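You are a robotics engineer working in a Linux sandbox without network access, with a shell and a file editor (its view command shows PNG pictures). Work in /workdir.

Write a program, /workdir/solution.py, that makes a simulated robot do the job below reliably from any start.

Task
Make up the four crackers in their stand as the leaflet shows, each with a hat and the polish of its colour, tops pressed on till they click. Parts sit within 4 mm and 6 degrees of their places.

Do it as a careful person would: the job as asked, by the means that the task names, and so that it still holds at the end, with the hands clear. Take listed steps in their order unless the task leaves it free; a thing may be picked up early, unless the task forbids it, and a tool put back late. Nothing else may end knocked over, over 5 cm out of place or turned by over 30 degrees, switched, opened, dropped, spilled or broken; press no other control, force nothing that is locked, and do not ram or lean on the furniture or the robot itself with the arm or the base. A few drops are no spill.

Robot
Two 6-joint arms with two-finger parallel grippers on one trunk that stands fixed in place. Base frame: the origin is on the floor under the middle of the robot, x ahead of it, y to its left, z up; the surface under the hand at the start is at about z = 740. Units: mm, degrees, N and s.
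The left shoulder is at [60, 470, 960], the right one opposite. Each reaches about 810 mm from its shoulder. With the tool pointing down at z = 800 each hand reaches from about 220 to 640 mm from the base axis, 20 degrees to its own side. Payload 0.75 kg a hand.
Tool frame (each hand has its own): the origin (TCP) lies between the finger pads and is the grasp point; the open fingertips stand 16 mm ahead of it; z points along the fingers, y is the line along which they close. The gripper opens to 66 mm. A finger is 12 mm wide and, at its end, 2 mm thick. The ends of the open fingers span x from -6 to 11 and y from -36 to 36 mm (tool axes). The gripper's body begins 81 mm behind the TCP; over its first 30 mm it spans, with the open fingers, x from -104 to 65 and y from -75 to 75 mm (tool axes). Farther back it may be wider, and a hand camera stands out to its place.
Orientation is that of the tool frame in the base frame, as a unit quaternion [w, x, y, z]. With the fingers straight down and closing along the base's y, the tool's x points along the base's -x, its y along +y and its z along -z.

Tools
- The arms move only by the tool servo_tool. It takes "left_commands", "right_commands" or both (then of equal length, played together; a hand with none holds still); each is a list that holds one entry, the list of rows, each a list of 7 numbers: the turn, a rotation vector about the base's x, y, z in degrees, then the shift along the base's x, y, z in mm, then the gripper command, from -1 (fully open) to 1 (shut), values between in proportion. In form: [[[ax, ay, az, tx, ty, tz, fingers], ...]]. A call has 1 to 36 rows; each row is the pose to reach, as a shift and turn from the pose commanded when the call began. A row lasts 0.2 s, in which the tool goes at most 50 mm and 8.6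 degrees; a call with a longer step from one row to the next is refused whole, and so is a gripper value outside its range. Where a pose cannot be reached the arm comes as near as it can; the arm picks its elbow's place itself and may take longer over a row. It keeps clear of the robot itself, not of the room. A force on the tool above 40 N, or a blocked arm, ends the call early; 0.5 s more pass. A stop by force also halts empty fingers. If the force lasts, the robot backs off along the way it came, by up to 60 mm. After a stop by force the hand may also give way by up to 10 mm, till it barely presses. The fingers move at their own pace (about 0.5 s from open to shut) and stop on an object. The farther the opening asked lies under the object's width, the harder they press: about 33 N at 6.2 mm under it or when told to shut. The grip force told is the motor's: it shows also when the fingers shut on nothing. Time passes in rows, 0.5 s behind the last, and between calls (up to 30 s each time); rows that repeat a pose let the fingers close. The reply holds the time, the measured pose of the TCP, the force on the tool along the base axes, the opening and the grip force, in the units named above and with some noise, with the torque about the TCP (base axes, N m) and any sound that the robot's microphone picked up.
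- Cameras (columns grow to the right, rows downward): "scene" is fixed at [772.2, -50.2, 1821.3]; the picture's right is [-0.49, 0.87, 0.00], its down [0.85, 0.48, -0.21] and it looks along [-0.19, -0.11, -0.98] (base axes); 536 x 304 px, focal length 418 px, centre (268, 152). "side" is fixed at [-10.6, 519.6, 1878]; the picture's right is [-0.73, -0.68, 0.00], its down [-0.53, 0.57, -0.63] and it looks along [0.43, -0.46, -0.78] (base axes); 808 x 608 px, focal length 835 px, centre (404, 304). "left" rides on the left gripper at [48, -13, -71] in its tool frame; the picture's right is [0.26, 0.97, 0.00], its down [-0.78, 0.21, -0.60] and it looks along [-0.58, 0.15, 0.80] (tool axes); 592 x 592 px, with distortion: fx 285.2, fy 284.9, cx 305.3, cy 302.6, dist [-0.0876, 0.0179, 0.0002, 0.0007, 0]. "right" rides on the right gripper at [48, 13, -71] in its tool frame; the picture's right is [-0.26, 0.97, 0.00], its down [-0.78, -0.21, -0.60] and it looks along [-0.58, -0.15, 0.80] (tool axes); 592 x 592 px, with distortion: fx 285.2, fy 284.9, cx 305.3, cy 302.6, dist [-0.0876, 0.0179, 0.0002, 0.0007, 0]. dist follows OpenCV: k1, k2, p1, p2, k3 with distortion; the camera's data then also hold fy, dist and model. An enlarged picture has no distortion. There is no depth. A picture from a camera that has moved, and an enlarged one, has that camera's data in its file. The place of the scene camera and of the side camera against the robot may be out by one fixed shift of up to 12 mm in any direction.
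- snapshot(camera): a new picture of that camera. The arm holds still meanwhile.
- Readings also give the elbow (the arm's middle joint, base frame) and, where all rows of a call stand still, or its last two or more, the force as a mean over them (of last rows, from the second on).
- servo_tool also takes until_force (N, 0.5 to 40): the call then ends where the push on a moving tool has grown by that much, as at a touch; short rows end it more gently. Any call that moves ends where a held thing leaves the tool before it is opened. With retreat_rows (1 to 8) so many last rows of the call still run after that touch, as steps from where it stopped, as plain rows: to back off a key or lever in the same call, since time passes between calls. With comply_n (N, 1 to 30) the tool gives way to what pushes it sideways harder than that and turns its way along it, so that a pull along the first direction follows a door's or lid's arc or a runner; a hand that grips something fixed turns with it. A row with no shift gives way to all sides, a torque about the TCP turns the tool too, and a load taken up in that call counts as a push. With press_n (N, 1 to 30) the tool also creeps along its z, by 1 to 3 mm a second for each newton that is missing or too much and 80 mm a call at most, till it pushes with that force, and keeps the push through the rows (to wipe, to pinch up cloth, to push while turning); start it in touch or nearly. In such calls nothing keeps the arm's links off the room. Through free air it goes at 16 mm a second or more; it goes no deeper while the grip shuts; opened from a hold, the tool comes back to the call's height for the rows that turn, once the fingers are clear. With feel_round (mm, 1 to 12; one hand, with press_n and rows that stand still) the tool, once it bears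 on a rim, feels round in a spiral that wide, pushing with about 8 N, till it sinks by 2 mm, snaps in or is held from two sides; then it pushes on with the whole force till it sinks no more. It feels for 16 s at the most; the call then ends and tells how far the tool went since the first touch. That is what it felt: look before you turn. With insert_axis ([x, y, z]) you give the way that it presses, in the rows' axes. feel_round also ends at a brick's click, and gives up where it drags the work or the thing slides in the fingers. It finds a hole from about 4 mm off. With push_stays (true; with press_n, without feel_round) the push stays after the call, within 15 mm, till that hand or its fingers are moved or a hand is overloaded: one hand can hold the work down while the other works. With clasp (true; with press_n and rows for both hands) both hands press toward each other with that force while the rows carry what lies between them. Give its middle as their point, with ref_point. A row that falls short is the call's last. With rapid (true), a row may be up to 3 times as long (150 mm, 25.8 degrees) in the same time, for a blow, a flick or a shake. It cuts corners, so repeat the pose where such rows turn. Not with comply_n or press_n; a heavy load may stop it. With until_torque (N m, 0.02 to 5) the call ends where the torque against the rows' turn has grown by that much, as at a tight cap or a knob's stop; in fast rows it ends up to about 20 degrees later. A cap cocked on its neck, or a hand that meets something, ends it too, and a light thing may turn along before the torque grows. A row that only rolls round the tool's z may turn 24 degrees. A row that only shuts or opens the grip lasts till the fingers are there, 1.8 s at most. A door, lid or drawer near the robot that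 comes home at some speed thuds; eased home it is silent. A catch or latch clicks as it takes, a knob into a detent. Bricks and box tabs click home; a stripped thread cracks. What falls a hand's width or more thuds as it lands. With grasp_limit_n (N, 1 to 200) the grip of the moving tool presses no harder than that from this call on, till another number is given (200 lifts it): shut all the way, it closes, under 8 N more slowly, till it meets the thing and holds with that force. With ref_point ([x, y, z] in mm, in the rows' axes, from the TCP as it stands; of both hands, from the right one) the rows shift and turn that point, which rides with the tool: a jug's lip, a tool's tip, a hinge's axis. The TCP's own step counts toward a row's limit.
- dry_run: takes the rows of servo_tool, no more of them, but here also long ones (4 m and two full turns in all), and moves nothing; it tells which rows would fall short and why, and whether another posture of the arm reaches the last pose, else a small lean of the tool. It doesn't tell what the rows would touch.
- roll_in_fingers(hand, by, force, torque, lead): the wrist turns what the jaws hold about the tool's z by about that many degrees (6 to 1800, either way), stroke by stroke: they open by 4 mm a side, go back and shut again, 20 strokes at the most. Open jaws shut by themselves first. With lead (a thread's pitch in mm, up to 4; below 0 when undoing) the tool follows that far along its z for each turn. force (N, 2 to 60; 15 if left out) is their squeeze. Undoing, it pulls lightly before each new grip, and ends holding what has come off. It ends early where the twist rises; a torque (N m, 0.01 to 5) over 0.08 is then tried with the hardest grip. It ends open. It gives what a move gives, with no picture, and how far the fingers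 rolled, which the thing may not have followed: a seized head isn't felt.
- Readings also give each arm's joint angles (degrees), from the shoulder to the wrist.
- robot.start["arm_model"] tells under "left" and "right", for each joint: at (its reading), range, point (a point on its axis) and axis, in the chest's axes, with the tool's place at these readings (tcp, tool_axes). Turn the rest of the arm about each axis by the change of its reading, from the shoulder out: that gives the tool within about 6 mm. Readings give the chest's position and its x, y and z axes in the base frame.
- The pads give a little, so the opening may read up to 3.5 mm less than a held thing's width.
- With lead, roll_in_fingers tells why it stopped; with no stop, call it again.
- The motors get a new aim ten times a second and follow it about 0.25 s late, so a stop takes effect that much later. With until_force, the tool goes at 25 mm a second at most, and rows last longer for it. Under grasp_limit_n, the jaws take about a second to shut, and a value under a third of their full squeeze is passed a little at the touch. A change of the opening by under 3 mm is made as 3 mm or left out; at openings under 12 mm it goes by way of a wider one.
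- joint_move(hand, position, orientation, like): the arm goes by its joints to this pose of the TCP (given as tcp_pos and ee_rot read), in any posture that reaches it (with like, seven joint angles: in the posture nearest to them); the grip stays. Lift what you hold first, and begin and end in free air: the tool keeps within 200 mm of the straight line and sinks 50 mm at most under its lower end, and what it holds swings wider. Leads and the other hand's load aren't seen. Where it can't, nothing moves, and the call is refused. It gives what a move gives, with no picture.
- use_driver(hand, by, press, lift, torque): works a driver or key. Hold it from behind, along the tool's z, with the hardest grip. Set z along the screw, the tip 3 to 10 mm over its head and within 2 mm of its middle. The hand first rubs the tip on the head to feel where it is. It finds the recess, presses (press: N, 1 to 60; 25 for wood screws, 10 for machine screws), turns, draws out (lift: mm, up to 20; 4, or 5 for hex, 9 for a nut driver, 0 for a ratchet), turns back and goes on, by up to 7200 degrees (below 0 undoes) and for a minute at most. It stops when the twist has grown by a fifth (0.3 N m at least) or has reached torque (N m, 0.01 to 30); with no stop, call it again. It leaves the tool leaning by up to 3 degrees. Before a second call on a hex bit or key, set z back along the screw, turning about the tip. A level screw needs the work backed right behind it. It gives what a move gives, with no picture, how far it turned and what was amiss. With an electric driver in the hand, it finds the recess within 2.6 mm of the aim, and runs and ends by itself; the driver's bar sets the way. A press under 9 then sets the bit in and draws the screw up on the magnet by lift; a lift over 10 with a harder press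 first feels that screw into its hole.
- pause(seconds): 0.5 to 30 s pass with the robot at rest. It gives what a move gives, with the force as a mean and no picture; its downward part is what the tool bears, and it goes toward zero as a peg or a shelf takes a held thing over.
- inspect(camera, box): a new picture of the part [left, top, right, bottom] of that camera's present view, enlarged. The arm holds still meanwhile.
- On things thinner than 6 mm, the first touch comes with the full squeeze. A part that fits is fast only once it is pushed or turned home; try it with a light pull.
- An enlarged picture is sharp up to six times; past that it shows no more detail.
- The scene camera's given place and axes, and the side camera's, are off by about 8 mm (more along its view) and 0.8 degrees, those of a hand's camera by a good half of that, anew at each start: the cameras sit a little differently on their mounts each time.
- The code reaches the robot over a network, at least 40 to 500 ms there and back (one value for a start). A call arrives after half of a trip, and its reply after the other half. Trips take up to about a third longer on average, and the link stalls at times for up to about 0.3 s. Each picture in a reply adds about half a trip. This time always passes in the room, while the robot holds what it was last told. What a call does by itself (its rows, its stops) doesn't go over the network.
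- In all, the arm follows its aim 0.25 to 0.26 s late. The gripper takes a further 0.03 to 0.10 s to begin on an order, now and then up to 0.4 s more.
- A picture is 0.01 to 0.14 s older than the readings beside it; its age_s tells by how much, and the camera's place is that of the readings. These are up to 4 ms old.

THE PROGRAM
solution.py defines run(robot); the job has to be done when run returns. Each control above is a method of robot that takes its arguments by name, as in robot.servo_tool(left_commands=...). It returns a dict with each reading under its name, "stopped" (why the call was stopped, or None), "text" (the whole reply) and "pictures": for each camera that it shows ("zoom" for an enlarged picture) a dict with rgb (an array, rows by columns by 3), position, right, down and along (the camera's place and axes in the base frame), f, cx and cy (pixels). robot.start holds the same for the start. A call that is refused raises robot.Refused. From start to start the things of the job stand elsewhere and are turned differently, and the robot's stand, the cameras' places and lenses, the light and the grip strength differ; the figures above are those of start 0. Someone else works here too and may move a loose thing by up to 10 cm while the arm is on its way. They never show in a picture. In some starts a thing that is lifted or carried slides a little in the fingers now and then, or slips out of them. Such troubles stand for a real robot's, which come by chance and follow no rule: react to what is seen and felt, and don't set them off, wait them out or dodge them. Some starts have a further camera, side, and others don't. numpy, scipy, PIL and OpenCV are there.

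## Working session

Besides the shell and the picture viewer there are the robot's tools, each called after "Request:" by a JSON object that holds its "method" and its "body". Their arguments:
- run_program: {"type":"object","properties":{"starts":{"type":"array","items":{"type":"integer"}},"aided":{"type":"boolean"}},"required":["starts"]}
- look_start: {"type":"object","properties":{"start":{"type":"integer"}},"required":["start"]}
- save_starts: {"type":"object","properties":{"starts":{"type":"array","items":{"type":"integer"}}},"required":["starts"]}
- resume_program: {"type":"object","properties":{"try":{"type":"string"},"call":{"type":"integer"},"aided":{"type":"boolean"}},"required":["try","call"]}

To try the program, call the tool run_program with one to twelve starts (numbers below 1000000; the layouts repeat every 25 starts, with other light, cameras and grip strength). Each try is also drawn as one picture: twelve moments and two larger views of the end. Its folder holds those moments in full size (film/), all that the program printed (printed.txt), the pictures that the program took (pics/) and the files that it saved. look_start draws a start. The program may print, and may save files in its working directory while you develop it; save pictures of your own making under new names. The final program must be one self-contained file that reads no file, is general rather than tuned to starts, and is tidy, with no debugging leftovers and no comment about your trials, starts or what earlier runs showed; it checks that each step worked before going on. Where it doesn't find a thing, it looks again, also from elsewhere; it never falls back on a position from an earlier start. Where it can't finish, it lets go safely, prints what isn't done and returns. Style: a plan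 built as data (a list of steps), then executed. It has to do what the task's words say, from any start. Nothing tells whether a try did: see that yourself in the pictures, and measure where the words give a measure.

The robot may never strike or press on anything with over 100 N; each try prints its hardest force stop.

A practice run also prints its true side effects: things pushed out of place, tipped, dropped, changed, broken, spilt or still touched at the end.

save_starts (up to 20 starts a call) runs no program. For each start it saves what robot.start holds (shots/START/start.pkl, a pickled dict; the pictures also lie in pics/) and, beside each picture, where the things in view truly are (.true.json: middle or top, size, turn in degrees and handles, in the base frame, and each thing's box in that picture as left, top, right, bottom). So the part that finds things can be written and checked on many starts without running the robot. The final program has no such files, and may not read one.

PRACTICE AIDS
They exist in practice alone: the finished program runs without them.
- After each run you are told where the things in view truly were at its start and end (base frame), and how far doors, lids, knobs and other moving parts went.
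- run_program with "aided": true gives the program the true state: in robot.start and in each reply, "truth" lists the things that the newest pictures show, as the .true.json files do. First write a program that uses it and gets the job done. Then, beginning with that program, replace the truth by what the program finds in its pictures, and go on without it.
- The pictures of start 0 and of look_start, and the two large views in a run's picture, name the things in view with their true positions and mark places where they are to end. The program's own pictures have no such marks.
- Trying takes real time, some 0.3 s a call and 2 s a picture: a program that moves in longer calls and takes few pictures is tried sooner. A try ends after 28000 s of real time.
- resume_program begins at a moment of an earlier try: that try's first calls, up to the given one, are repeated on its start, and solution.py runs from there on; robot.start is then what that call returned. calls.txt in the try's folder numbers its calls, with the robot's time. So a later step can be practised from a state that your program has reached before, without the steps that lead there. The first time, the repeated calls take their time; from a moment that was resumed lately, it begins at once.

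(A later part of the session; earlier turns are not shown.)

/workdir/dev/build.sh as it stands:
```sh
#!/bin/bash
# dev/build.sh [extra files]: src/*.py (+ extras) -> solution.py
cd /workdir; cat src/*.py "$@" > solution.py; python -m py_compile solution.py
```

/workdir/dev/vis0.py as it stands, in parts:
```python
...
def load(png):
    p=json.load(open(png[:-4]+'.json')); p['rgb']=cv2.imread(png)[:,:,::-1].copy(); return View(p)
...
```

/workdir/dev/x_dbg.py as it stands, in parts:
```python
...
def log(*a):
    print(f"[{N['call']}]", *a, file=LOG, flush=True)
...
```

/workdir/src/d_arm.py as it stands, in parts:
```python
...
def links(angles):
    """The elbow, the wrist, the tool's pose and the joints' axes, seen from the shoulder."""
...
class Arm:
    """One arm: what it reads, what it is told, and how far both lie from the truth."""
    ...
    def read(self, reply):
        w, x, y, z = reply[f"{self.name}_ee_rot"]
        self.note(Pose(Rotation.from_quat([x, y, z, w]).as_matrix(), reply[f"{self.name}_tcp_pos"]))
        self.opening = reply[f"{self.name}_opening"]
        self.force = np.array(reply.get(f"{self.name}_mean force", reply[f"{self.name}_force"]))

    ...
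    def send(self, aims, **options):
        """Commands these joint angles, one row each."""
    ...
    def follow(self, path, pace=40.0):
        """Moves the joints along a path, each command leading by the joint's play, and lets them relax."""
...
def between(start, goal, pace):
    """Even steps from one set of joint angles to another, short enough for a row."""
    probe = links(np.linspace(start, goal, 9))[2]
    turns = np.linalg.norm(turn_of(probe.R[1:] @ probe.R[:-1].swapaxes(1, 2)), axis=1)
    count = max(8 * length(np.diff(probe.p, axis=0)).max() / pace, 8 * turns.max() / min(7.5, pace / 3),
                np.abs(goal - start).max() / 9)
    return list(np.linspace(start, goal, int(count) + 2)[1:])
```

```bash
cd /workdir; cut -c1-260 runs/015_start0/log.txt | sed -n '1,200p'
```

```text
[0]    route l 0.1s [ 50. -45. 120.   0.  65.   0.]
[1]    !! servo_tool None {"left joints allow a turn about the tool's z of": [170.0, -170.0]} clock: 6.2 | left_tcp_pos: [218.5, 658.6, 1148.1] | left_ee_rot: [0.317, -0.393, 0.852, 0.14] | left_force: [-0.3, -0.2, 0.8] | left_moment: [-0.08, 0.05, 0.01] | lef
[1]    route r 0.1s [-50. -45. 120.   0.  65.   0.]
[2]    !! servo_tool None {"right joints allow a turn about the tool's z of": [170.0, -170.0]} clock: 10.7 | left_tcp_pos: [218.6, 658.7, 1147.8] | left_ee_rot: [0.317, -0.393, 0.852, 0.139] | left_force: [0.3, -0.8, 0.4] | left_moment: [-0.08, 0.06, -0.03] | 
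[11] survey 18s lost ['the stand', 'green base', 'green polish']
[11]    the leaflet [ 835.5 -106.3  868.3] ax [ 0.2  0.  57.3]
[11]    gold top [424.4 146.2 764. ] ax [-32.1  47.5  -0. ]
[11]    red top [576.4 260.2 764. ] ax [ 54.4 -17.9   0. ]
[11]    gold base [ 715.  -394.7  791. ] ax [-0.1  0.  57.3]
[11]    blue top [ 704.9 -595.1  764. ] ax [-53.1  21.6  -0. ]
[11]    green top [ 417.5 -188.3  764. ] ax [-28.6 -49.6  -0. ]
[11]    blue base [375.3 -21.  791. ] ax [-0.   0.  57.3]
[11]    red base [ 505.7 -280.7  791. ] ax [-0.   0.  57.3]
[11]    the hat [ 412.3 -367.4  764. ] ax [ 0.   0.  57.3]
[11]    the hat [486.4 -26.7 764. ] ax [ 0.   0.  57.3]
[11]    the hat [547.5 -21.6 764. ] ax [ 0.   0.  57.3]
[11]    the hat [ 491.8 -491.   764. ] ax [ 0.  -0.  57.3]
[11]    blue polish [ 643.1 -319.7  773. ] ax [-0.   0.  57.3]
[11]    gold polish [ 629.2 -385.2  773. ] ax [ 0.   0.  57.3]
[11]    red polish [541.8 165.1 773. ] ax [-0.  -0.  57.3]
[11]    left errors [0. 0. 0. 0. 0. 0. 0. 0. 0. 0. 0. 0. 0. 0. 0. 0. 0. 0.] mountq 0.9375
[11]    right errors [0. 0. 0. 0. 0. 0. 0. 0. 0. 0. 0. 0. 0. 0. 0. 0. 0. 0.] mountq 0.9444444444444444
[11]    route l 0.2s [-40.  -5. 100.   0.  85.  -0.]
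[12]    !! servo_tool None {"left joints allow a turn about the tool's z of": [170.0, -170.0]} clock: 39.0 | left_tcp_pos: [314.0, 260.6, 1031.1] | left_ee_rot: [-0.009, 0.34, 0.94, 0.004] | left_force: [2.0, -0.6, 0.9] | left_moment: [0.05, 0.08, 0.01] | left
[13]    look l 2.7s jump [ 8.4 -8.4 -0.2  2.7 -3.9 -4.1] got:0.91 ret:0.89 rep:0.67 h:0.74 h:0.78 stand:0.66 grb:0.79
[13]    route l 0.2s [-61.   3.  94. -16.  85. -28.]
[14]    !! servo_tool None {"left joints allow a turn about the tool's z of": [200.0, -140.0]} clock: 45.1 | left_tcp_pos: [185.2, 123.0, 1029.3] | left_ee_rot: [-0.113, 0.263, 0.955, -0.08] | left_force: [0.8, 0.6, -0.1] | left_moment: [0.06, 0.07, -0.03] | l
[15]    look l 1.0s jump [ 2.6  1.4  0.6 -0.5 -0.1 -0. ] blb:0.86 got:0.86 h:0.76 grt:0.72 h:0.66
[15]    route l 0.2s [-43.  29.  57.   8.  96.  25.]
[16]    !! servo_tool None {"left joints allow a turn about the tool's z of": [150.0, -200.0]} clock: 49.9 | left_tcp_pos: [434.7, 157.0, 1013.1] | left_ee_rot: [-0.02, 0.552, 0.831, 0.057] | left_force: [0.1, 0.0, 0.5] | left_moment: [0.07, 0.06, 0.04] | left
[17]    look l 0.9s jump [-1.   0.3 -0.1 -0.  -0.2 -0.1] got:0.91 rep:0.69 ret:0.93 stand:0.62 grb:0.79 h:0.70 h:0.74 grt:0.79
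[17]    route l 0.2s [  3.   8.  86. -15.  89. -15.]
[18]    !! servo_tool None {"left joints allow a turn about the tool's z of": [190.0, -150.0]} clock: 55.8 | left_tcp_pos: [455.0, 436.4, 1036.1] | left_ee_rot: [-0.035, -0.167, 0.979, -0.112] | left_force: [-1.0, 0.6, -1.3] | left_moment: [-0.01, -0.06, 0.01]
[19]    look l 0.5s jump [-0.4  2.8  0.5  0.6  0.1 -0.2] ret:0.91 rep:0.73 grb:0.70
[19]    route l 0.2s [ 23.  -5. 104.  -5.  83.  24.]
[20]    !! servo_tool None {"left joints allow a turn about the tool's z of": [150.0, -200.0]} clock: 59.6 | left_tcp_pos: [365.5, 579.3, 1021.6] | left_ee_rot: [0.002, 0.008, 0.998, -0.055] | left_force: [0.3, 0.4, -0.8] | left_moment: [0.06, 0.0, -0.02] | le
[21]    look l 0.5s jump [ 0.1 -0.5 -0.3 -0.1 -0.  -0.1] 
[21]    route l 0.2s [ 23. -14. 113.  -6.  84.  25.] [ 50. -45. 120.   0.  65.   0.]
[22]    !! servo_tool None {"left joints allow a turn about the tool's z of": [170.0, -170.0]} clock: 64.9 | left_tcp_pos: [218.6, 659.0, 1141.5] | left_ee_rot: [0.313, -0.396, 0.85, 0.15] | left_force: [0.0, -1.7, -0.2] | left_moment: [-0.05, 0.05, -0.02] | l
[22]    route r 0.2s [ 40.  -5. 100.  -0.  85.   0.]
[23]    !! servo_tool None {"right joints allow a turn about the tool's z of": [170.0, -170.0]} clock: 69.7 | left_tcp_pos: [218.7, 659.3, 1141.7] | left_ee_rot: [0.313, -0.396, 0.85, 0.15] | left_force: [-0.4, -1.5, -0.2] | left_moment: [-0.02, 0.0, 0.01] | l
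[24]    look r 1.7s jump [ 5.4  1.  -0.1 -0.5 -2.5  0.7] grt:0.83 reb:0.80 h:0.75 stand:0.82 h:0.80 h:0.73 grp:0.81
[24]    route r 0.2s [ 76.   5.  92. -10.  86. -28.]
[25]    !! servo_tool None {"right joints allow a turn about the tool's z of": [200.0, -140.0]} clock: 75.6 | left_tcp_pos: [218.8, 659.5, 1141.8] | left_ee_rot: [0.313, -0.397, 0.85, 0.15] | left_force: [-0.2, -1.1, -0.7] | left_moment: [-0.01, 0.03, 0.0] | l
[26]    look r 0.3s jump [ 0.1  1.3  1.9  0.3 -0.3  0.1] blb:0.84 grt:0.73 stand:0.81 h:0.79 h:0.73
[26]    route r 0.2s [35. 30. 54. 14. 98. 26.]
[27]    !! servo_tool None {"right joints allow a turn about the tool's z of": [140.0, -200.0]} clock: 81.2 | left_tcp_pos: [218.9, 659.7, 1142.0] | left_ee_rot: [0.313, -0.397, 0.85, 0.15] | left_force: [-1.0, -0.6, 0.3] | left_moment: [-0.01, 0.04, 0.0] | le
[28]    look r 0.4s jump [-1.5  1.2 -0.1 -0.4 -0.2 -0.2] stand:0.81 grt:0.85 blb:0.66 reb:0.77 h:0.72 h:0.70 h:0.73 got:0.83
[28]    route r 0.2s [  9.   9.  85.  -8.  89. -15.]
[29]    !! servo_tool None {"right joints allow a turn about the tool's z of": [190.0, -150.0]} clock: 85.6 | left_tcp_pos: [219.0, 659.6, 1141.5] | left_ee_rot: [0.313, -0.396, 0.85, 0.15] | left_force: [-1.8, 0.7, 0.5] | left_moment: [-0.03, 0.01, 0.0] | lef
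[30]    look r 0.4s jump [-0.2 -0.3  0.3 -0.2 -0.1 -0. ] reb:0.89 h:0.64 h:0.78 grp:0.67 gop:0.83 gob:0.85 stand:0.69 blp:0.76 blt:0.79
[30]    route r 0.2s [-21.  -5. 103.   2.  83.  25.]
[31]    !! servo_tool None {"right joints allow a turn about the tool's z of": [150.0, -200.0]} clock: 90.4 | left_tcp_pos: [218.9, 659.5, 1141.3] | left_ee_rot: [0.312, -0.396, 0.85, 0.15] | left_force: [-0.8, 1.0, 0.0] | left_moment: [-0.04, -0.01, -0.04] | 
[32]    look r 0.1s jump [ 0.3  0.8  0.1  0.  -0.1 -0. ] h:0.72 grp:0.58
[32]    the leaflet [ 832.8 -100.3  868.2] ax [ 0.4 -0.  57.3]
[32]    gold top [420.6 156.  763.9] ax [-31.7  47.7  -0.1]
[32]    red top [575.4 269.3 764. ] ax [ 54.3 -18.3   0. ]
[32]    gold base [ 710.4 -388.4  791. ] ax [-0.1  0.  57.3]
[32]    blue top [ 698.7 -589.2  763.9] ax [-53.   21.7  -0. ]
[32]    green top [ 411.4 -180.5  763.6] ax [-29.3 -49.2  -0.1]
[32]    blue base [371.5 -12.1 791. ] ax [-0.  -0.  57.3]
[32]    red base [ 502.4 -272.3  791.1] ax [-0.1  0.  57.3]
[32]    the hat [ 405.8 -360.2  764. ] ax [ 0.  -0.  57.3]
[32]    the hat [482.9 -18.4 764.2] ax [ 0.  -0.  57.3]
[32]    the hat [544.6 -14.1 764.1] ax [ 0.   0.  57.3]
[32]    the hat [ 485.7 -484.4  764. ] ax [-0.  -0.  57.3]
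[32]    blue polish [ 638.5 -313.2  773. ] ax [-0.   0.  57.3]
[32]    gold polish [ 624.3 -378.5  773. ] ax [-0.  -0.  57.3]
[32]    red polish [539.7 173.6 773. ] ax [-0.   0.  57.3]
[32]    the stand [656.4 -81.1 756.6] ax [ 0.1 -0.2 57.3]
[32]    green base [643.4 172.9 790.9] ax [-0.   0.  57.3]
[32]    green polish [ 615.1 -420.5  773. ] ax [-0.  -0.  57.3]
[32]    left errors [-1.3  0.1 -0.9  4.3 -1.1  2.2 -1.9 -5.2 -0.6  0.6  0.2 -0.  -1.3  1.4 -0.1 -0.3 -0.1  0.1] mountq 0.9375
[32]    right errors [ 0.6  0.2 -0.4 -2.1 -1.3  0.1 -3.   0.9 -0.1  0.   0.2  0.   0.2  1.   0.2  0.2 -0.2  0.1] mountq 0.9444444444444444
[32] lost []
[32] take blue base [371.5 -12.1 791. ] left tilt 48 bite 77 flip False cost 0.3 t=87
[32]    route r 0.2s [-20. -14. 113.   1.  84.  26.] [-50. -45. 120.   0.  65.   0.]
[33]    !! servo_tool None {"right joints allow a turn about the tool's z of": [170.0, -170.0]} clock: 95.2 | left_tcp_pos: [219.0, 659.5, 1141.1] | left_ee_rot: [0.312, -0.396, 0.85, 0.15] | left_force: [-0.7, 0.0, -0.1] | left_moment: [-0.01, 0.04, -0.03] | 
[33]    route l 0.2s [ -75.   33.   84.   52.   61. -110.] [ -75.   38.   84.   52.   61. -110.]
[34]    !! servo_tool None {"left joints allow a turn about the tool's z of": [280.0, -60.0]} clock: 103.4 | left_tcp_pos: [325.0, 15.2, 853.6] | left_ee_rot: [0.38, -0.049, 0.924, 0.016] | left_force: [-0.7, 3.8, 0.1] | left_moment: [-0.07, -0.01, -0.09] | le
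[35]    look l 0.5s jump [-2.4 -1.2 -0.6 -0.4  0.1 -0.8] blb:0.82 grt:0.66 got:0.58 stand:0.68 rep:0.82 ret:0.73 grb:0.63 | blb moved [-2.5  2.7  2. ] at [372.1 -12.2 739.9] ax [-0.1 -0. ]
[36]    !! servo_tool None {"left joints allow a turn about the tool's z of": [280.0, -60.0]} clock: 106.6 | left_tcp_pos: [344.8, 9.3, 842.4] | left_ee_rot: [0.383, -0.058, 0.922, 0.012] | left_force: [0.2, -0.5, -0.2] | left_moment: [-0.02, 0.01, 0.0] | left
[36]    move l by [19.2 -5.6 -7.9] miss [-0.3 -0.1 -3.1  0.2  0.  -0.1] F [ 0.2 -0.5 -0.2] open 66.0
[37]    look l 0.3s jump [ 0.5 -0.5 -0.2 -0.1  0.1  0.1] blb:0.82 got:0.57 stand:0.70 rep:0.65 ret:0.70 grb:0.57 blp:0.77 | blb moved [ 0.   0.6 -0.2] at [372.3 -12.2 739.8] ax [-0.  0.]
[38]    !! servo_tool None {"left joints allow a turn about the tool's z of": [280.0, -60.0]} clock: 110.5 | left_tcp_pos: [372.6, 9.5, 817.7] | left_ee_rot: [0.381, -0.062, 0.922, 0.012] | left_force: [-0.1, 0.1, -0.6] | left_moment: [0.04, -0.01, 0.05] | lef
[38]    move l by [ 29.9   0.7 -23.5] miss [-2.9 -0.4 -1.   0.1  0.3  0.3] F [-0.1  0.1 -0.6] open 66.0
[39]    !! servo_tool None {"left joints allow a turn about the tool's z of": [280.0, -60.0]} clock: 112.2 | left_tcp_pos: [375.3, 9.6, 818.1] | left_ee_rot: [0.383, -0.06, 0.922, 0.009] | left_force: [0.3, -1.1, -0.8] | left_moment: [-0.02, 0.03, 0.01] | left
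[39]    move l by [2.9 0.4 1. ] miss [-0.3 -0.4 -0.6 -0.1  0.1 -0.1] F [ 0.3 -1.1 -0.8] open 66.0
[40]    look l 0.3s jump [ 1.3 -0.1 -0.8  0.1 -0.  -0. ] blb:0.61 got:0.48 stand:0.69 rep:0.69 grb:0.73 ret:0.76 blp:0.75 | blb moved [ 0.4  0.  -1.7] at [372.1 -12.1 739.8] ax [-0.1 -0. ]
[41]    !! servo_tool None {"left joints allow a turn about the tool's z of": [280.0, -60.0]} clock: 115.0 | left_tcp_pos: [375.6, 11.8, 817.2] | left_ee_rot: [0.385, -0.061, 0.921, 0.011] | left_force: [0.9, 1.2, -0.9] | left_moment: [0.01, -0.03, -0.01] | le
[41]    move l by [-1.2  0.6  1.5] miss [ 0.6  1.7 -2.   0.1 -0.1  0.1] F [ 0.9  1.2 -0.9] open 66.0
[42]    !! servo_tool None {"left joints allow a turn about the tool's z of": [280.0, -60.0]} clock: 116.8 | left_tcp_pos: [374.8, 8.9, 819.4] | left_ee_rot: [0.383, -0.059, 0.922, 0.009] | left_force: [1.0, -3.6, -0.3] | left_moment: [0.05, -0.02, 0.1] | left
[42]    move l by [-0.6 -1.7  2. ] miss [-0.2 -1.   0.3 -0.   0.1 -0.2] F [ 1.  -3.6 -0.3] open 66.0
[43]    !! servo_tool None {"left joints allow a turn about the tool's z of": [280.0, -60.0]} clock: 119.6 | left_tcp_pos: [375.9, 9.5, 819.2] | left_ee_rot: [0.384, -0.058, 0.921, 0.011] | left_force: [-0.3, 0.6, 0.1] | left_mean force: [0.12, -0.7, -0.12] | 
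[43]    grip 0 12 -> 46.0 ff 10.2
[44]    !! servo_tool None {"left joints allow a turn about the tool's z of": [280.0, -70.0]} clock: 121.9 | left_tcp_pos: [375.1, 9.0, 846.4] | left_ee_rot: [0.38, -0.054, 0.923, 0.014] | left_force: [0.8, -3.5, -1.5] | left_moment: [0.0, -0.01, 0.0] | left_o
[44]    move l by [ 0.  0. 35.] miss [-0.   0.1 -7.1  0.5  0.3 -0. ] F [ 0.8 -3.5 -1.5] open 46.0
[45]    look l 0.3s jump [ 0.8  0.6 -0.3  0.2 -0.1  0.2] blb:0.63 got:0.59 stand:0.69 rep:0.72 grb:0.67 ret:0.73 blp:0.73 gob:0.71 | grasp d [ 0.1 -0.   0.1 -0.1  0.2  0.1] end [372.7 -10.3 767.3]
[45] insert blue t=112
[45]    route l 0.4s [ -70.   31.   78.   52.   59. -105.] [-30.  36.  42. -30.  38.  32.] [-30.  58.  42. -30.  38.  32.]
[46]    !! servo_tool None {"left joints allow a turn about the tool's z of": [140.0, -200.0]} clock: 130.2 | left_tcp_pos: [649.5, 50.2, 891.2] | left_ee_rot: [0.34, 0.345, 0.844, -0.23] | left_force: [-0.5, -0.2, -0.9] | left_moment: [-0.04, -0.05, 0.03] | l
[47]    look l 1.1s jump [-0.2 -0.6  0.1 -0.  -0.2  0.2] blb:0.56 stand:0.77 blp:0.77 gob:0.77 gop:0.72 grp:0.58 | stand moved [ 0.7 -0.  -0.4] at [656.8 -81.5 739.7] ax [ 0.1 -0.1] | grasp d [ 0.  -0.2 -0.3  0.1 -0.  -0.2] end [645.2  33.7 802.3]
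[48]    !! servo_tool None {"left joints allow a turn about the tool's z of": [140.0, -200.0]} clock: 134.1 | left_tcp_pos: [649.5, 53.3, 866.1] | left_ee_rot: [0.347, 0.356, 0.841, -0.215] | left_force: [-2.9, 1.7, -0.1] | left_moment: [0.05, 0.07, -0.09] | l
[48]    move l by [  0.1   2.9 -20.4] miss [-0.9  0.3 -4.1  0.3  0.4 -0.2] F [-2.9  1.7 -0.1] open 45.9
[49]    !! servo_tool None {"left joints allow a turn about the tool's z of": [140.0, -210.0]} clock: 135.9 | left_tcp_pos: [649.6, 53.6, 865.0] | left_ee_rot: [0.349, 0.354, 0.841, -0.215] | left_force: [4.8, -2.6, -0.5] | left_moment: [0.07, 0.01, -0.02] | l
[49]    move l by [ 0.9 -0.3  4.1] miss [-0.9  0.5 -5.1  0.1  0.3  0. ] F [ 4.8 -2.6 -0.5] open 45.9
[50]    !! servo_tool None {"left joints allow a turn about the tool's z of": [140.0, -200.0]} clock: 137.6 | left_tcp_pos: [650.3, 53.4, 866.8] | left_ee_rot: [0.35, 0.356, 0.84, -0.214] | left_force: [-3.3, 1.9, 0.0] | left_moment: [-0.01, 0.0, 0.02] | left_
[50]    move l by [ 0.9 -0.5  5.1] miss [-0.2  0.3 -3.3  0.2  0.1 -0.1] F [-3.3  1.9  0. ] open 45.9
[51]    look l 0.8s jump [ 0.1 -0.5 -0.   0.  -0.  -0. ] blb:0.53 stand:0.76 blp:0.72 gob:0.76 gop:0.76 grp:0.61 | stand moved [ 0.2  0.1 -0.4] at [656.7 -81.5 739.7] ax [ 0.1 -0.1] | grasp d [ 0.1  0.1  0.  -0.   0.1  0. ] end [648.2  38.6 778.4]
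[52]    look l 0.8s jump [ 0.1 -0.1  0.4  0.  -0.1 -0.1] blb:0.53 stand:0.75 blp:0.73 gob:0.77 gop:0.74 grp:0.69 | stand moved [ 0.4 -0.   0.1] at [656.7 -81.5 739.7] ax [ 0.1 -0. ] | grasp d [ 0.  0. -0. -0.  0.  0.] end [648.5  38.6 778.8]
[53]    !! servo_tool None {"left joints allow a turn about the tool's z of": [140.0, -210.0]} clock: 142.4 | left_tcp_pos: [652.0, 52.8, 869.7] | left_ee_rot: [0.355, 0.353, 0.838, -0.217] | left_force: [-1.0, -0.1, 0.6] | left_moment: [-0.03, 0.02, -0.03] | 
[53]    move l by [-0.2  0.5 -2. ] miss [ 1.5 -0.6  4.6 -0.3 -0.3  0. ] F [-1.  -0.1  0.6] open 45.9
[54]    !! servo_tool None {"left joints allow a turn about the tool's z of": [140.0, -210.0]} clock: 144.2 | left_tcp_pos: [651.0, 53.9, 865.0] | left_ee_rot: [0.353, 0.353, 0.839, -0.215] | left_force: [3.7, -2.1, 0.0] | left_moment: [0.02, 0.05, -0.05] | le
[54]    move l by [-1.5  0.6 -4.6] miss [ 0.5  0.5 -0.   0.  -0.1  0.1] F [ 3.7 -2.1  0. ] open 45.8
[55]    !! servo_tool None {"left joints allow a turn about the tool's z of": [140.0, -210.0]} clock: 146.2 | left_tcp_pos: [649.7, 53.5, 860.2] | left_ee_rot: [0.347, 0.352, 0.842, -0.216] | left_force: [0.3, 1.5, 0.5] | left_moment: [0.06, 0.08, -0.1] | left
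[55]    move l by [-0.5 -0.5  0. ] miss [-0.8  0.2 -4.9  0.2  0.6  0.1] F [0.3 1.5 0.5] open 45.8
[56]    !! servo_tool None {"left joints allow a turn about the tool's z of": [140.0, -210.0]} clock: 147.9 | left_tcp_pos: [650.4, 53.3, 859.7] | left_ee_rot: [0.352, 0.355, 0.839, -0.216] | left_force: [4.6, -2.0, -0.3] | left_moment: [0.02, 0.03, -0.04] | l
[56]    move l by [ 0.8 -0.2  4.9] miss [-0.2 -0.1 -5.4  0.1 -0.  -0.2] F [ 4.6 -2.  -0.3] open 45.8
[57]    !! servo_tool None {"left joints allow a turn about the tool's z of": [140.0, -210.0]} clock: 149.7 | left_tcp_pos: [649.6, 54.1, 859.5] | left_ee_rot: [0.349, 0.351, 0.842, -0.214] | left_force: [8.6, -5.0, 0.6] | left_moment: [0.04, 0.03, -0.06] | le
[57]    move l by [0.2 0.1 5.4] miss [-0.9  0.7 -5.5  0.3  0.3  0.3] F [ 8.6 -5.   0.6] open 45.8
[58]    !! servo_tool None {"left joints allow a turn about the tool's z of": [140.0, -210.0]} clock: 151.4 | left_tcp_pos: [649.9, 53.0, 860.1] | left_ee_rot: [0.352, 0.354, 0.839, -0.214] | left_force: [-3.4, 2.1, 0.2] | left_moment: [-0.05, -0.06, 0.09] | l
[58]    move l by [ 0.9 -0.7 -4.5] miss [-0.7 -0.5  5.1  0.2 -0.1 -0. ] F [-3.4  2.1  0.2] open 45.8
[59]    look l 1.0s jump [ 0.3 -0.1 -0.4  0.  -0.2 -0.1] blb:0.55 stand:0.61 blp:0.74 gob:0.77 gop:0.69 grp:0.66 | stand moved [-0.2 -0.2 -0.5] at [656.7 -81.5 739.7] ax [ 0.1 -0. ] | grasp d [-0.1  0.1  0.  -0.  -0.1  0.1] end [648.4  38.2 771.5]
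[60]    !! servo_tool None {"left joints allow a turn about the tool's z of": [140.0, -210.0]} clock: 155.0 | left_tcp_pos: [648.6, 53.0, 860.0] | left_ee_rot: [0.348, 0.354, 0.841, -0.216] | left_force: [-1.2, 0.8, 0.9] | left_moment: [-0.03, -0.11, 0.06] | l
[60]    move l by [0.4 0.5 6.3] miss [-1.9 -0.3 -6.   0.3  0.3 -0.1] F [-1.2  0.8  0.9] open 45.8
[61]    !! servo_tool None {"left joints allow a turn about the tool's z of": [140.0, -210.0]} clock: 156.9 | left_tcp_pos: [651.1, 52.0, 868.3] | left_ee_rot: [0.353, 0.353, 0.839, -0.218] | left_force: [-3.9, 2.9, -0.2] | left_moment: [-0.02, -0.1, 0.05] | l
[61]    move l by [1.9 0.3 6. ] miss [ 0.6 -1.3  2.3 -0.2 -0.1 -0. ] F [-3.9  2.9 -0.2] open 45.8
[62]    !! servo_tool None {"left joints allow a turn about the tool's z of": [140.0, -210.0]} clock: 158.6 | left_tcp_pos: [652.4, 53.1, 869.1] | left_ee_rot: [0.354, 0.355, 0.837, -0.218] | left_force: [-0.1, 0.8, -0.3] | left_moment: [-0.07, -0.09, 0.06] | 
[62]    move l by [-0.6  1.3 -2.3] miss [ 2.  -0.2  3.  -0.2 -0.3 -0.2] F [-0.1  0.8 -0.3] open 45.8
[63]    !! servo_tool None {"left joints allow a turn about the tool's z of": [140.0, -210.0]} clock: 160.4 | left_tcp_pos: [650.3, 55.4, 861.3] | left_ee_rot: [0.348, 0.351, 0.842, -0.217] | left_force: [4.4, -2.7, -0.8] | left_moment: [0.05, 0.07, -0.05] | l
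[63]    move l by [-2.   0.2 -3. ] miss [-0.1  2.1 -4.8  0.1  0.5  0.2] F [ 4.4 -2.7 -0.8] open 45.8
[64]    !! servo_tool None {"left joints allow a turn about the tool's z of": [140.0, -210.0]} clock: 162.1 | left_tcp_pos: [649.4, 55.2, 860.1] | left_ee_rot: [0.35, 0.353, 0.84, -0.216] | left_force: [8.0, -4.5, 0.6] | left_moment: [0.05, 0.09, -0.06] | left
[64]    move l by [ 0.1 -2.1  4.8] miss [-1.1  1.8 -6.   0.1  0.1 -0. ] F [ 8.  -4.5  0.6] open 45.8
[65]    look l 0.9s jump [ 0.3 -0.4 -0.4  0.  -0.  -0. ] blb:0.54 stand:0.70 blp:0.69 gob:0.81 gop:0.72 grp:0.69 | stand moved [-0.1  0.  -0.6] at [656.8 -81.5 739.7] ax [ 0.1 -0. ] | grasp d [-0.5  0.1  0.5  0.  -0.5 -0. ] end [647.8  39.6 771.4]
[66]    !! servo_tool None {"left joints allow a turn about the tool's z of": [140.0, -200.0]} clock: 165.6 | left_tcp_pos: [648.6, 53.4, 866.0] | left_ee_rot: [0.346, 0.355, 0.842, -0.213] | left_force: [-3.5, 1.9, -0.8] | left_moment: [-0.05, 0.02, 0.0] | le
[66]    move l by [ 0.8 -1.5  5.4] miss [-1.8  0.2  1.1  0.3  0.1 -0. ] F [-3.5  1.9 -0.8] open 45.8
[67]    !! servo_tool None {"left joints allow a turn about the tool's z of": [140.0, -200.0]} clock: 167.3 | left_tcp_pos: [650.9, 50.2, 874.7] | left_ee_rot: [0.352, 0.354, 0.839, -0.218] | left_force: [-5.7, 2.8, -0.4] | left_moment: [-0.06, -0.04, 0.03] | 
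[67]    move l by [ 1.8 -0.2 -1.1] miss [ 0.5 -3.1  9.7 -0.6 -0.4 -0.1] F [-5.7  2.8 -0.4] open 45.8
[68]    !! servo_tool None {"left joints allow a turn about the tool's z of": [140.0, -200.0]} clock: 169.0 | left_tcp_pos: [650.7, 51.3, 869.8] | left_ee_rot: [0.35, 0.355, 0.84, -0.215] | left_force: [-6.9, 3.2, 0.1] | left_moment: [-0.04, -0.11, 0.07] | lef
[68]    move l by [-0.5  3.1 -9.7] miss [ 0.3 -2.   4.9 -0.1 -0.3 -0.1] F [-6.9  3.2  0.1] open 45.8
[69]    !! servo_tool None {"left joints allow a turn about the tool's z of": [140.0, -200.0]} clock: 171.0 | left_tcp_pos: [650.3, 53.6, 866.0] | left_ee_rot: [0.348, 0.355, 0.841, -0.214] | left_force: [-4.4, 3.0, -0.7] | left_moment: [-0.08, -0.08, 0.03] | 
[69]    move l by [-0.3  2.  -4.9] miss [-0.1  0.3  1.   0.1 -0.1 -0.1] F [-4.4  3.  -0.7] open 45.8
[70]    !! servo_tool None {"left joints allow a turn about the tool's z of": [140.0, -210.0]} clock: 173.7 | left_tcp_pos: [650.5, 53.5, 854.3] | left_ee_rot: [0.344, 0.354, 0.843, -0.215] | left_force: [-5.6, 2.5, -1.2] | left_moment: [-0.09, -0.08, 0.07] | 
[70]    move l by [  0.1  -0.3 -11. ] miss [ 0.   0.3 -0.8  0.2  0.4 -0. ] F [-5.6  2.5 -1.2] open 45.6
[71]    look l 0.9s jump [ 0.4 -0.3 -0.2 -0.  -0.1 -0. ] blb:0.52 stand:0.62 blp:0.71 gob:0.72 gop:0.74 grp:0.62 | stand moved [ 0.2 -0.2 -0.5] at [656.8 -81.5 739.7] ax [0.1 0. ] | grasp d [-1.4  0.2  1.6 -0.2 -1.4  0.2] end [649.7  37.1 765.6]
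[72]    !! servo_tool None {"left joints allow a turn about the tool's z of": [140.0, -200.0]} clock: 177.9 | left_tcp_pos: [650.8, 53.5, 840.7] | left_ee_rot: [0.339, 0.355, 0.845, -0.214] | left_force: [-3.5, 2.6, 0.4] | left_moment: [0.1, 0.09, -0.03] | lef
[72]    move l by [ -0.4   0.  -17.8] miss [ 0.2  0.3  4.2 -0.4 -0.1 -0.1] F [-3.5  2.6  0.4] open 45.4
[73]    look l 0.9s jump [ 0.3 -0.3 -0.2  0.1 -0.   0.1] blb:0.45 stand:0.68 blp:0.76 gop:0.73 grp:0.59 | stand moved [ 0.1 -0.4 -0.7] at [656.6 -81.5 739.7] ax [0.1 0. ] | grasp d [-0.8 -0.1  0.8  0.1 -1.  -0.1] end [649.6  37.  751.8]
[74]    !! servo_tool None {"left joints allow a turn about the tool's z of": [140.0, -200.0]} clock: 181.1 | left_tcp_pos: [651.4, 54.4, 840.1] | left_ee_rot: [0.338, 0.353, 0.846, -0.211] | left_force: [-0.1, 1.0, -0.2] | left_mean force: [-1.04, 0.86, 0.27]
[74]    grip 66 200 -> 65.5 ff 0.1
[75]    !! servo_tool None {"left joints allow a turn about the tool's z of": [130.0, -210.0]} clock: 184.2 | left_tcp_pos: [626.3, 86.0, 870.5] | left_ee_rot: [0.336, 0.348, 0.85, -0.207] | left_force: [-1.9, 0.8, -0.8] | left_moment: [-0.08, -0.05, 0.06] | l
[75]    move l by [-24.6  31.3  37.9] miss [-0.1  0.2 -7.5  0.5  0.4  0.4] F [-1.9  0.8 -0.8] open 65.5
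[76]    look l 0.2s jump [-0.4  0.6 -0.4  0.  -0.1  0. ] blb:0.70 stand:0.70 blp:0.69 gop:0.69 | blb moved [-0.2 -0.1  1.1] at [648.3  38.3 746.8] ax [ 0.6 -0.7]
[76] done base
[76] take the hat [544.3 -13.9 764.1] left tilt 48 bite 41 flip False cost 0.7 t=190
[76]    route l 0.2s [-29.  45.  60. -36.  32.  40.] [-30.  39.  66. -61.  46.  85.] [-30.  51.  66. -61.  46.  85.]
[77]    !! servo_tool None {"left joints allow a turn about the tool's z of": [90.0, -260.0]} clock: 189.5 | left_tcp_pos: [541.5, 48.6, 851.9] | left_ee_rot: [0.309, 0.553, 0.704, -0.32] | left_force: [-2.1, 1.4, 0.3] | left_moment: [-0.05, 0.07, -0.06] | lef
[78]    look l 0.2s jump [ 0.4 -0.1 -1.3  0.1 -0.   0.1] h:0.51 stand:0.69 blb:0.78 h:0.43 grt:0.58 reb:0.69 blp:0.83 gop:0.61 | h moved [-0.9 -0.8 -1.3] at [544.  -13.5 740.2] ax [0. 0.]
[79]    !! servo_tool None {"left joints allow a turn about the tool's z of": [90.0, -250.0]} clock: 192.8 | left_tcp_pos: [550.2, 30.1, 826.2] | left_ee_rot: [0.307, 0.558, 0.708, -0.304] | left_force: [-1.3, 0.8, -0.1] | left_moment: [-0.03, 0.0, 0.04] | lef
[79]    move l by [  5.6 -19.2 -23.9] miss [ 3.1  0.4 -0.9  0.2 -0.4  0.1] F [-1.3  0.8 -0.1] open 50.5
[80]    !! servo_tool None {"left joints allow a turn about the tool's z of": [90.0, -250.0]} clock: 194.7 | left_tcp_pos: [548.2, 30.1, 824.3] | left_ee_rot: [0.304, 0.557, 0.709, -0.307] | left_force: [2.6, -1.0, -1.5] | left_moment: [0.01, 0.05, -0.07] | le
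[80]    move l by [-3.1 -0.4  0.9] miss [ 1.   0.5 -2.9  0.2  0.1  0.1] F [ 2.6 -1.  -1.5] open 50.5
[81]    look l 0.4s jump [ 0.4 -0.  -0.2  0.  -0.1 -0. ] h:0.04 stand:0.68 h:0.43 grt:0.50 reb:0.72 blp:0.68 gop:0.68 gob:0.67 | h moved [-0.1 -0.5 -0.2] at [544.  -13.5 740.2] ax [0. 0.]
[81] say('done', kind)
                       ~~~~~~~^^^^^^^^^^^^
  File "solution.py", line 1332, in fit
    self.take(thing, carries[0])
    ~~~~~~~~~^^^^^^^^^^^^^^^^^^^
  File "solution.py", line 1403, in g
    log(f"{name} {text(*a)} t={time.time() - T0:.0f}"); return f(self, *a, **k)
                                                               ~^^^^^^^^^^^^^^^
  File "solution.py", line 1245, in take
    self.watch(arm, thing)
    ~~~~~~~~~~^^^^^^^^^^^^
  File "solution.py", line 1235, in watch
    raise Trouble(f"{thing} is not where it was")
<run_path>.Trouble: the hat is not where it was

[81]    the leaflet [832.7 -99.4 868.2] ax [ 0.4 -0.  57.3]
[81]    gold top [419.7 156.6 764.1] ax [-31.7  47.8  -0. ]
[81]    red top [574.3 269.8 764. ] ax [ 54.2 -18.7   0. ]
[81]    gold base [ 710.9 -387.9  791. ] ax [-0.1  0.  57.3]
[81]    blue top [ 699.1 -588.8  763.9] ax [-53.1  21.6  -0. ]
[81]    green top [ 411.1 -180.8  763.8] ax [-29.  -49.4  -0.1]
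[81]    red base [ 502.1 -272.2  791. ] ax [-0.1  0.  57.3]
[81]    the hat [ 405.7 -360.1  764. ] ax [ 0.  -0.  57.3]
[81]    the hat [482.5 -17.9 764.1] ax [ 0.   0.1 57.3]
[81]    the hat [544.  -13.5 764.2] ax [ 0.   0.  57.3]
[81]    the hat [ 485.8 -484.3  764. ] ax [-0.  -0.  57.3]
[81]    blue polish [ 638.4 -312.9  772.9] ax [-0.   0.  57.3]
[81]    gold polish [ 624.2 -378.   772.9] ax [ 0.   0.  57.3]
[81]    red polish [538.8 174.6 773. ] ax [-0.  -0.  57.3]
[81]    the stand [656.1 -81.2 756.8] ax [ 0.1  0.  57.3]
[81]    green base [642.8 173.7 791. ] ax [-0.   0.  57.3]
[81]    green polish [ 615.4 -420.2  772.9] ax [-0.  -0.  57.3]
[81]    blue base [649.   37.6 797.9] ax [ 0.6 -0.6 57.3]
[81]    left errors [-1.5  0.1 -0.6  4.5 -1.6  2.  -3.2 -4.1  0.2  0.5  0.3 -0.  -0.2  0.8  0.1  0.   0.  -0. ] mountq 0.9375
[81]    right errors [ 0.6  0.2 -0.4 -2.1 -1.3  0.  -3.3  0.6 -0.   0.   0.2  0.  -0.1  0.9  0.1  0.3 -0.1  0.1] mountq 0.9444444444444444
```

```bash
cd /workdir; ls runs/015_start0 | grep -v '^L0'; sed -n '48,50p' runs/015_start0/calls.txt | cut -c1-600; grep -v '!!' runs/015_start3/log.txt | grep -E 'move|take|insert|grip|route' | cut -c1-150 | tail -42; cat dev/x_ctl.py | head -50
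```

```text
calls.txt
film
film.png
log.txt
pics
printed.txt
solution.py
48 134.1 s servo_tool
49 135.9 s servo_tool
50 137.6 s servo_tool
[37]    look r 0.2s jump [ 0.6  0.  -0.2 -0.1 -0.2 -0.1] blb:0.50 rep:0.52 got:0.77 gob:0.79 gop:0.70 reb:0.72 stand:0.71 | blb moved [ 0.9  0.1 -0.5]
[38]    move r by [ 11.1   1.4 -36.7] miss [ 0.1  0.5 -0.2  0.1 -0.   0.2] F [ 0.2 -1.8 -0.3] open 66.0
[39]    look r 0.2s jump [ 0.4 -0.1 -0.1 -0.  -0.1 -0.1] blb:0.40 got:0.86 gob:0.84 gop:0.64 reb:0.53 stand:0.69 | blb moved [ 0.6  0.1 -0.2] at [257.
[40]    grip 0 12 -> 45.4 ff 9.7
[41]    move r by [ 0.  0. 35.] miss [-0.5 -0.5 -3.6 -0.4  0.3 -0.3] F [-0.4  0.2 -1.1] open 45.4
[42] insert blue t=91
[42]    route r 0.4s [ 72.  20.  84. -18.  61.  79.] [ 32.  36.  49. -15.  76.  67.] [ 32.  48.  49. -15.  76.  67.]
[44]    look r 1.0s jump [ 0.3 -0.4 -1.8 -0.3 -0.2  0.1] blb:0.49 stand:0.78 blp:0.58 | stand moved [ 0.3  0.5 -2.5] at [609.1 -86.1 739.9] ax [ 0.2 -
[45]    move r by [ -1.4  -3.  -10.7] miss [-2.1 -1.5 -5.2 -0.4  0.2  0. ] F [ 5.9  3.7 -0.5] open 45.4
[46]    move r by [2.1 1.5 5.2] miss [-2.6  0.1 -0.2 -0.2  0.6 -0.2] F [-3.4 -2.2 -1.3] open 45.4
[47]    move r by [ 2.6 -0.1  0.2] miss [ 2.1  1.5  4.9  0.  -0.7  0.1] F [ 0.4 -0.1 -0.4] open 45.4
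[48]    move r by [-2.1 -1.5 -4.9] miss [ 0.  -0.4  1.9 -0.   0.2 -0.3] F [-4.7 -3.3 -1.4] open 45.4
[49]    look r 1.0s jump [ 0.5 -0.2  1.5 -0.1 -0.3 -0.1] blb:0.48 stand:0.75 blp:0.58 | stand moved [ 1.7 -0.4  1. ] at [609.  -86.  739.9] ax [ 0.2 -
[50]    move r by [-0.5  0.6 -7.3] miss [-0.2  0.5  3.3  0.2 -0.1  0. ] F [2.9 1.7 1. ] open 45.4
[51]    move r by [ 0.2 -0.5 -3.3] miss [-1.2 -0.3 -1.2  0.2 -0.1  0.2] F [4.7 3.2 1.2] open 45.4
[52]    look r 0.9s jump [-0.2 -0.3 -0.6 -0.2  0.  -0. ] blb:0.46 stand:0.74 blp:0.60 | stand moved [-0.1  0.8 -1.1] at [609.1 -86.  739.9] ax [ 0.2 -
[53]    move r by [1.4 0.6 0.8] miss [-1.4 -0.5  1.2 -0.1  0.1 -0.3] F [-3.4 -2.5 -1. ] open 45.4
[54]    move r by [ 1.4  0.5 -1.2] miss [ 1.   0.5  2.9 -0.  -0.1 -0. ] F [-1.7 -1.8 -0.2] open 45.4
[55]    move r by [-1.  -0.5 -2.9] miss [ 0.4 -0.5 -2.7  0.1 -0.1 -0. ] F [3.5 2.7 0.7] open 45.4
[56]    move r by [-0.4  0.5  2.7] miss [-1.5  0.6 -2.2 -0.1  0.1  0.1] F [-1.  -0.5 -0.4] open 45.4
[57]    move r by [ 1.5 -0.6  2.2] miss [-1.6  0.4 -2.  -0.2  0.2 -0.1] F [-0.8 -0.9 -0.6] open 45.4
[58]    move r by [ 1.5 -0.4 -8. ] miss [ 0.2  0.4  2.2  0.2 -0.4  0. ] F [3.2 1.6 0.4] open 45.4
[59]    look r 1.0s jump [ 0.1 -0.3 -0.1 -0.1  0.   0. ] blb:0.50 stand:0.73 blp:0.58 | stand moved [ 0.2  0.5 -0.4] at [609.1 -86.  739.9] ax [ 0.2 -
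[60]    move r by [ -0.3  -0.  -21.1] miss [-0.8 -1.3  1.4 -0.1  0.1  0.2] F [-3.8 -2.8 -1.2] open 45.4
[61]    look r 0.9s jump [-0.1 -0.3 -0.2 -0.   0.1  0. ] blb:0.49 stand:0.73 blp:0.58 h:0.71 | stand moved [ 0.1  0.3 -0.3] at [608.8 -86.  739.9] ax 
[62]    grip 66 200 -> 66.0 ff 0.1
[63]    move r by [-12.3   7.6  53.1] miss [ 2.5  0.3 -5.7 -0.4  0.3 -0.1] F [4.6 3.3 0.4] open 66.0
[64]    look r 0.4s jump [ 0.7  0.6 -0.2 -0.1  0.1  0. ] blb:0.59 stand:0.76 blp:0.60 grp:0.65 h:0.76 blt:0.69 | blb moved [ 0.1 -0.8 -0.7] at [ 577.1
[64] take the hat [ 677.  -314.8  764.1] right tilt 30 bite 41 flip False cost 0.1 t=140
[64]    route r 0.2s [ 33.  42.  51. -15.  76.  68.] [ 24.  44.  60. -30.  57.  65.] [ 24.  49.  60. -30.  57.  65.]
[66]    look r 0.1s jump [ 0.5 -1.4 -0.4  0.1  0.2 -0.2] h:0.48 grp:0.72 blt:0.58 | h moved [ 0.9  1.1 -1.2] at [ 676.4 -314.5  740.2] ax [ 0. -0.]
[67]    move r by [  9.3  -3.8 -27.4] miss [-1.9 -0.4 -1.4 -0.1 -0.  -0.1] F [-5.4 -1.8 -0.4] open 49.9
[68]    look r 0.1s jump [ 0.5 -0.9 -0.3 -0.1  0.2 -0.2] h:0.52 grp:0.64 blt:0.40 | h moved [ 0.7  0.8 -1.1] at [ 676.  -314.3  740.4] ax [0. 0.]
[69]    move r by [ 18.3  -8.4 -32.8] miss [-2.5  1.  -1.5  0.   0.2 -0.1] F [-6.1 -2.2  0.1] open 49.9
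[70]    move r by [ 2.5 -1.   1.5] miss [ 0.9  0.5 -2.4 -0.   0.1  0. ] F [ 0.9  0.9 -0.3] open 49.9
[71]    look r 0.1s jump [ 0.8 -1.3 -0.7  0.1  0.2  0.1] h:0.61 blt:0.27 | h moved [ 1.   1.  -1.6] at [ 675.7 -313.9  740.6] ax [-0.   0.1]
[72]    move r by [-2.1  1.2  3.3] miss [-0.5 -1.1 -5.9 -0.2  0.2  0.1] F [ 5.9  3.2 -1.5] open 49.9
[73]    move r by [0.5 1.1 5.9] miss [-2.  -0.9 -6.9 -0.2  0.3 -0.3] F [ 6.1  3.  -1.3] open 49.9
[74]    move r by [2.  0.9 6.9] miss [ 0.2  0.8 -0.1  0.2 -0.1 -0.1] F [ 5.7  3.  -0.2] open 49.9
[75]    grip 0 8 -> 33.1 ff 8.7
[76]    move r by [ 0.  0. 35.] miss [ 0.   0.8 -2.5 -0.   0.3  0.4] F [ 3.9  2.  -0.3] open 33.1
[77] insert blue t=158


import pickle
np.set_printoptions(precision=2,suppress=True,linewidth=200)
STD=('clock','left','right','chest','stops so')
def run(robot):
    orig=robot.servo_tool
    def st(**k):
        r=orig(**k)
        for l in r['text'].split('\n'):
            if not l.startswith(STD) or 'hand' in l: print('   TEXT',l)
        return r
    robot.servo_tool=st
    log=[]; rng=np.random.default_rng(1)
    arms=[Arm(robot,'left',1),Arm(robot,'right',-1)]
    for a in arms: a.follow([a.angles_for(hand_pose([300,a.side*640,1080],a.side*35,10))])
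    pic=robot.snapshot(camera='scene')['pictures']['scene']; v=View.of(pic); tiles=[]
    c=v.project(v.pose,np.array([[x,y,740] for x in(170,900) for y in(-780,580)])); lo=np.maximum(c.min(0),0); hi=np.minimum(c.max(0),v.size)
    k=(v.pose.p[2]-740)/v.focal[0]/1.3; size=(v.size/k).astype(int); print('zoom',k,lo,hi,size)
    for u in np.linspace(lo[0],max(lo[0],hi[0]-size[0]),int(np.ceil((hi[0]-lo[0])/(size[0]-2)))):
        for w in np.linspace(lo[1],max(lo[1],hi[1]-size[1]),int(np.ceil((hi[1]-lo[1])/(size[1]-2)))):
            tiles.append(robot.inspect(camera='scene',box=[int(u),int(w),int(u)+int(size[0]),int(w)+int(size[1])])['pictures']['zoom'])
    pickle.dump((pic,tiles),open('tiles.pkl','wb'))
    a=arms[1]; n=0
    def go(q,tag,pace):
        q0=a.angles; a.follow([q],pace); e=a.pose.twist_to(a.pose_at(q)); log.append((tag,q0,q,a.angles,a.play.copy(),e)); return e
    while n<7:
        p=np.array([rng.uniform(350,600),rng.uniform(-400,-100),rng.uniform(990,1020)])
        q=a.angles_for(hand_pose(p,bearing(p-a.shoulder)+rng.uniform(-30,30),rng.uniform(0,55)))
        if not within_limits(q): continue
        n+=1; go(q,'big',40)
        for k in range(3): go(q,'fix',10)
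        P=a.pose_at(q)
        for dz in(-10,-25,-40):
            go(a.angles_for(P.shifted([0,0,dz])),'down',6)
        go(a.angles_for(P.shifted([2,-1,-40])),'side',6)
        go(a.angles_for(P.shifted([2,-1,20])),'up',20)
    pickle.dump(log,open('log.pkl','wb'))
```

```bash
cd /workdir; cat > /tmp/t.py <<'E'
exec(open('/workdir/dev/lib.py').read())
L=pickle.load(open('/workdir/runs/014_start1/log.pkl','rb'))
for tag in ('sh','back2'):
    print(tag); R=[l for l in L if l[0]==tag]
    for l in R[:30 if tag=='sh' else 14]:
        print((l[2]-R[0][2]).round(2)[[1]],(l[3]-l[2]).round(2), (l[4]-np.array([60,-470,960])-links(l[2])[2].p).round(1))
print(L[0][2])
E
python /tmp/t.py
```

```text
sh
[0.] [ 0.01 -0.19  0.04  0.16  0.   -0.19] [-0.4  0.4  1.6]
[0.1] [ 0.03 -0.35  0.16  0.11 -0.17 -0.15] [-0.5  0.5  2.5]
[0.2] [ 0.04 -0.42  0.13  0.07 -0.27 -0.11] [-0.1  0.7  3.6]
[0.3] [ 0.06 -0.47  0.08  0.02 -0.38 -0.07] [0.4 1.  4.5]
[0.4] [ 0.04 -0.59  0.14  0.41 -0.03 -0.12] [-1.2  1.1  4.7]
[0.5] [ 0.05 -0.68  0.11  0.41 -0.01 -0.11] [-1.3  1.2  5.7]
[0.6] [ 0.05 -0.76  0.09  0.41 -0.   -0.12] [-1.2  1.2  6.7]
[0.7] [ 0.05 -0.85  0.07  0.37 -0.11 -0.1 ] [-0.8  1.3  7.7]
[0.8] [ 0.03 -0.96  0.13  0.35 -0.29 -0.13] [-0.4  1.2  8.7]
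[0.9] [ 0.02 -1.06  0.22  0.08 -0.43 -0.13] [-0.   0.5  9.2]
[1.] [ 0.11 -1.19  0.32 -0.11 -0.47  0.03] [-0.4  0.7  9.9]
[1.1] [ 0.11 -1.28  0.35 -0.11 -0.5   0.04] [-0.5  0.7 10.6]
[1.2] [ 0.07 -1.28  0.25  0.08 -0.42 -0.08] [-0.4  0.9 11.2]
[1.3] [ 0.08 -1.39  0.3   0.08 -0.47 -0.08] [-0.5  0.9 11.9]
[1.4] [ 0.12 -1.39  0.17 -0.04 -0.29  0.01] [-0.5  1.  12.6]
[1.5] [ 0.15 -1.41  0.28 -0.05 -0.35  0.19] [-0.8  1.1 12.1]
[1.6] [ 0.14 -1.48  0.29 -0.05 -0.39  0.18] [-0.7  1.1 12.8]
[1.7] [ 0.11 -1.57  0.68  0.15 -0.71 -0.04] [-1.4  1.1 11.5]
[1.8] [ 0.1  -1.61  0.76  0.19 -0.75 -0.06] [-1.6  1.  11.4]
[1.9] [ 0.11 -1.46  0.69  0.25 -0.72 -0.07] [-1.5  1.4 10.3]
[2.] [ 0.11 -1.54  0.73  0.25 -0.77 -0.07] [-1.5  1.4 11. ]
[2.1] [ 0.08 -1.56  0.79  0.3  -0.78 -0.1 ] [-1.6  1.1 10.7]
[2.2] [ 0.06 -1.37  0.82  0.28 -0.37 -0.21] [-2.8  0.3  8.2]
[2.3] [ 0.07 -1.46  0.81  0.27 -0.36 -0.19] [-2.8  0.4  9.1]
[2.4] [ 0.1  -1.46  0.67  0.15 -0.67 -0.13] [-1.3  1.  10.5]
[2.5] [ 0.05 -1.44  0.84  0.37 -0.76 -0.24] [-1.8  1.   9.2]
[2.6] [ 0.12 -1.49  0.86  0.17 -0.79  0.03] [-1.8  1.1  9.7]
[2.7] [ 0.08 -1.61  1.09  0.28 -1.14 -0.05] [-1.6  1.1  9.8]
[2.8] [ 0.13 -1.63  1.11  0.29 -1.13 -0.01] [-1.9  1.5  9.9]
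[2.9] [ 0.11 -1.69  1.04  0.34 -1.   -0.05] [-2.   1.4 10.6]
back2
[0.] [ 0.16  0.22  1.12  0.61 -0.49 -0.13] [-4.6  1.6 -8.6]
[3.3] [-0.06 -2.28  2.71  0.24 -1.62 -0.07] [-5.8 -2.6  6.4]
[0.] [ 0.21  0.53  0.64  0.35 -0.25 -0.1 ] [-3.2  1.9 -8.7]
[3.3] [ 0.12 -1.72  1.77 -0.07 -1.18  0.11] [-3.7 -0.7  6.5]
[0.] [ 0.2   0.34  0.85  0.42 -0.51 -0.13] [-3.3  2.  -7.9]
[3.3] [ 0.12 -2.1   2.29  0.03 -1.46  0.07] [-5.  -1.1  7.1]
[0.] [ 0.06  0.24  1.06  0.74 -0.7  -0.39] [-3.5  1.5 -8.2]
[3.3] [ 0.12 -2.03  2.26 -0.1  -1.1   0.  ] [-5.8 -1.9  6.3]
[0.] [ 0.03  0.16  1.08  0.89 -0.67 -0.5 ] [-3.7  1.5 -7.6]
[3.3] [ 0.03 -2.35  2.52  0.29 -1.25 -0.24] [-6.5 -1.9  7.8]
[0.] [ 0.33  0.07  1.24  0.04 -0.68  0.28] [-4.4  1.6 -7.6]
[3.3] [ 0.23 -2.07  2.04  0.04 -1.    0.3 ] [-5.8 -0.3  7.9]
[0.] [ 0.1   0.4   0.88  0.46 -0.62 -0.24] [-2.8  1.3 -8.6]
[3.3] [ 0.01 -2.04  2.17  0.11 -1.3  -0.07] [-4.7 -1.8  7.1]
[24.12 21.82 78.89 -2.39 54.67  5.52]
```

```bash
cd /workdir; cat > dev/x_hys.py <<'E'


import pickle
def run(robot):
    log=[]
    arms=[Arm(robot,'left',1),Arm(robot,'right',-1)]
    for a in arms: a.follow([a.parked])
    for a in arms:
        def rec(tag,aims):
            r=a.send(aims); log.append((a.name,ci,tag,r['clock'],a.aim.copy(),a.angles.copy(),a.force.copy()))
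        for ci,q in enumerate(([-20,10,85,-20,60,20],[-20,35,45,-20,60,20],[-20,52,35,-25,30,25])):
            q=np.array(q,float)*[a.side,1,1,a.side,1,a.side]
            if a.side<0: q[0]=0
            else: q[0]=-10
            a.follow([q]); q0=a.aim.copy(); d=np.array([1,2.6,-2.2,2,2,2.])
            for k in range(9):
                goal=q0+d*(1 if k%2 else -1); rec('loop',between(a.aim,goal,25)+[goal])
            for k in range(3): rec('still',[a.aim]*5)
            rec('centre',between(a.aim,q0,25))
            for k in range(2): rec('still2',[a.aim]*5)
        a.follow([np.array([q[0],10,70,0,60,0.]),a.parked])
    pickle.dump(log,open('log.pkl','wb'))
E
dev/build.sh dev/x_hys.py; python - <<'E'
exec(open('/workdir/dev/lib.py').read())
for q in ([-20,10,85,-20,60,20],[-20,35,45,-20,60,20],[-20,52,35,-25,30,25]): print(links(np.array(q,float))[2].p+[60,470,960])
E
```

```text
[ 504.92  245.02 1048.1 ]
[ 644.    194.4  1080.76]
[ 750.66  173.65 1032.03]
```

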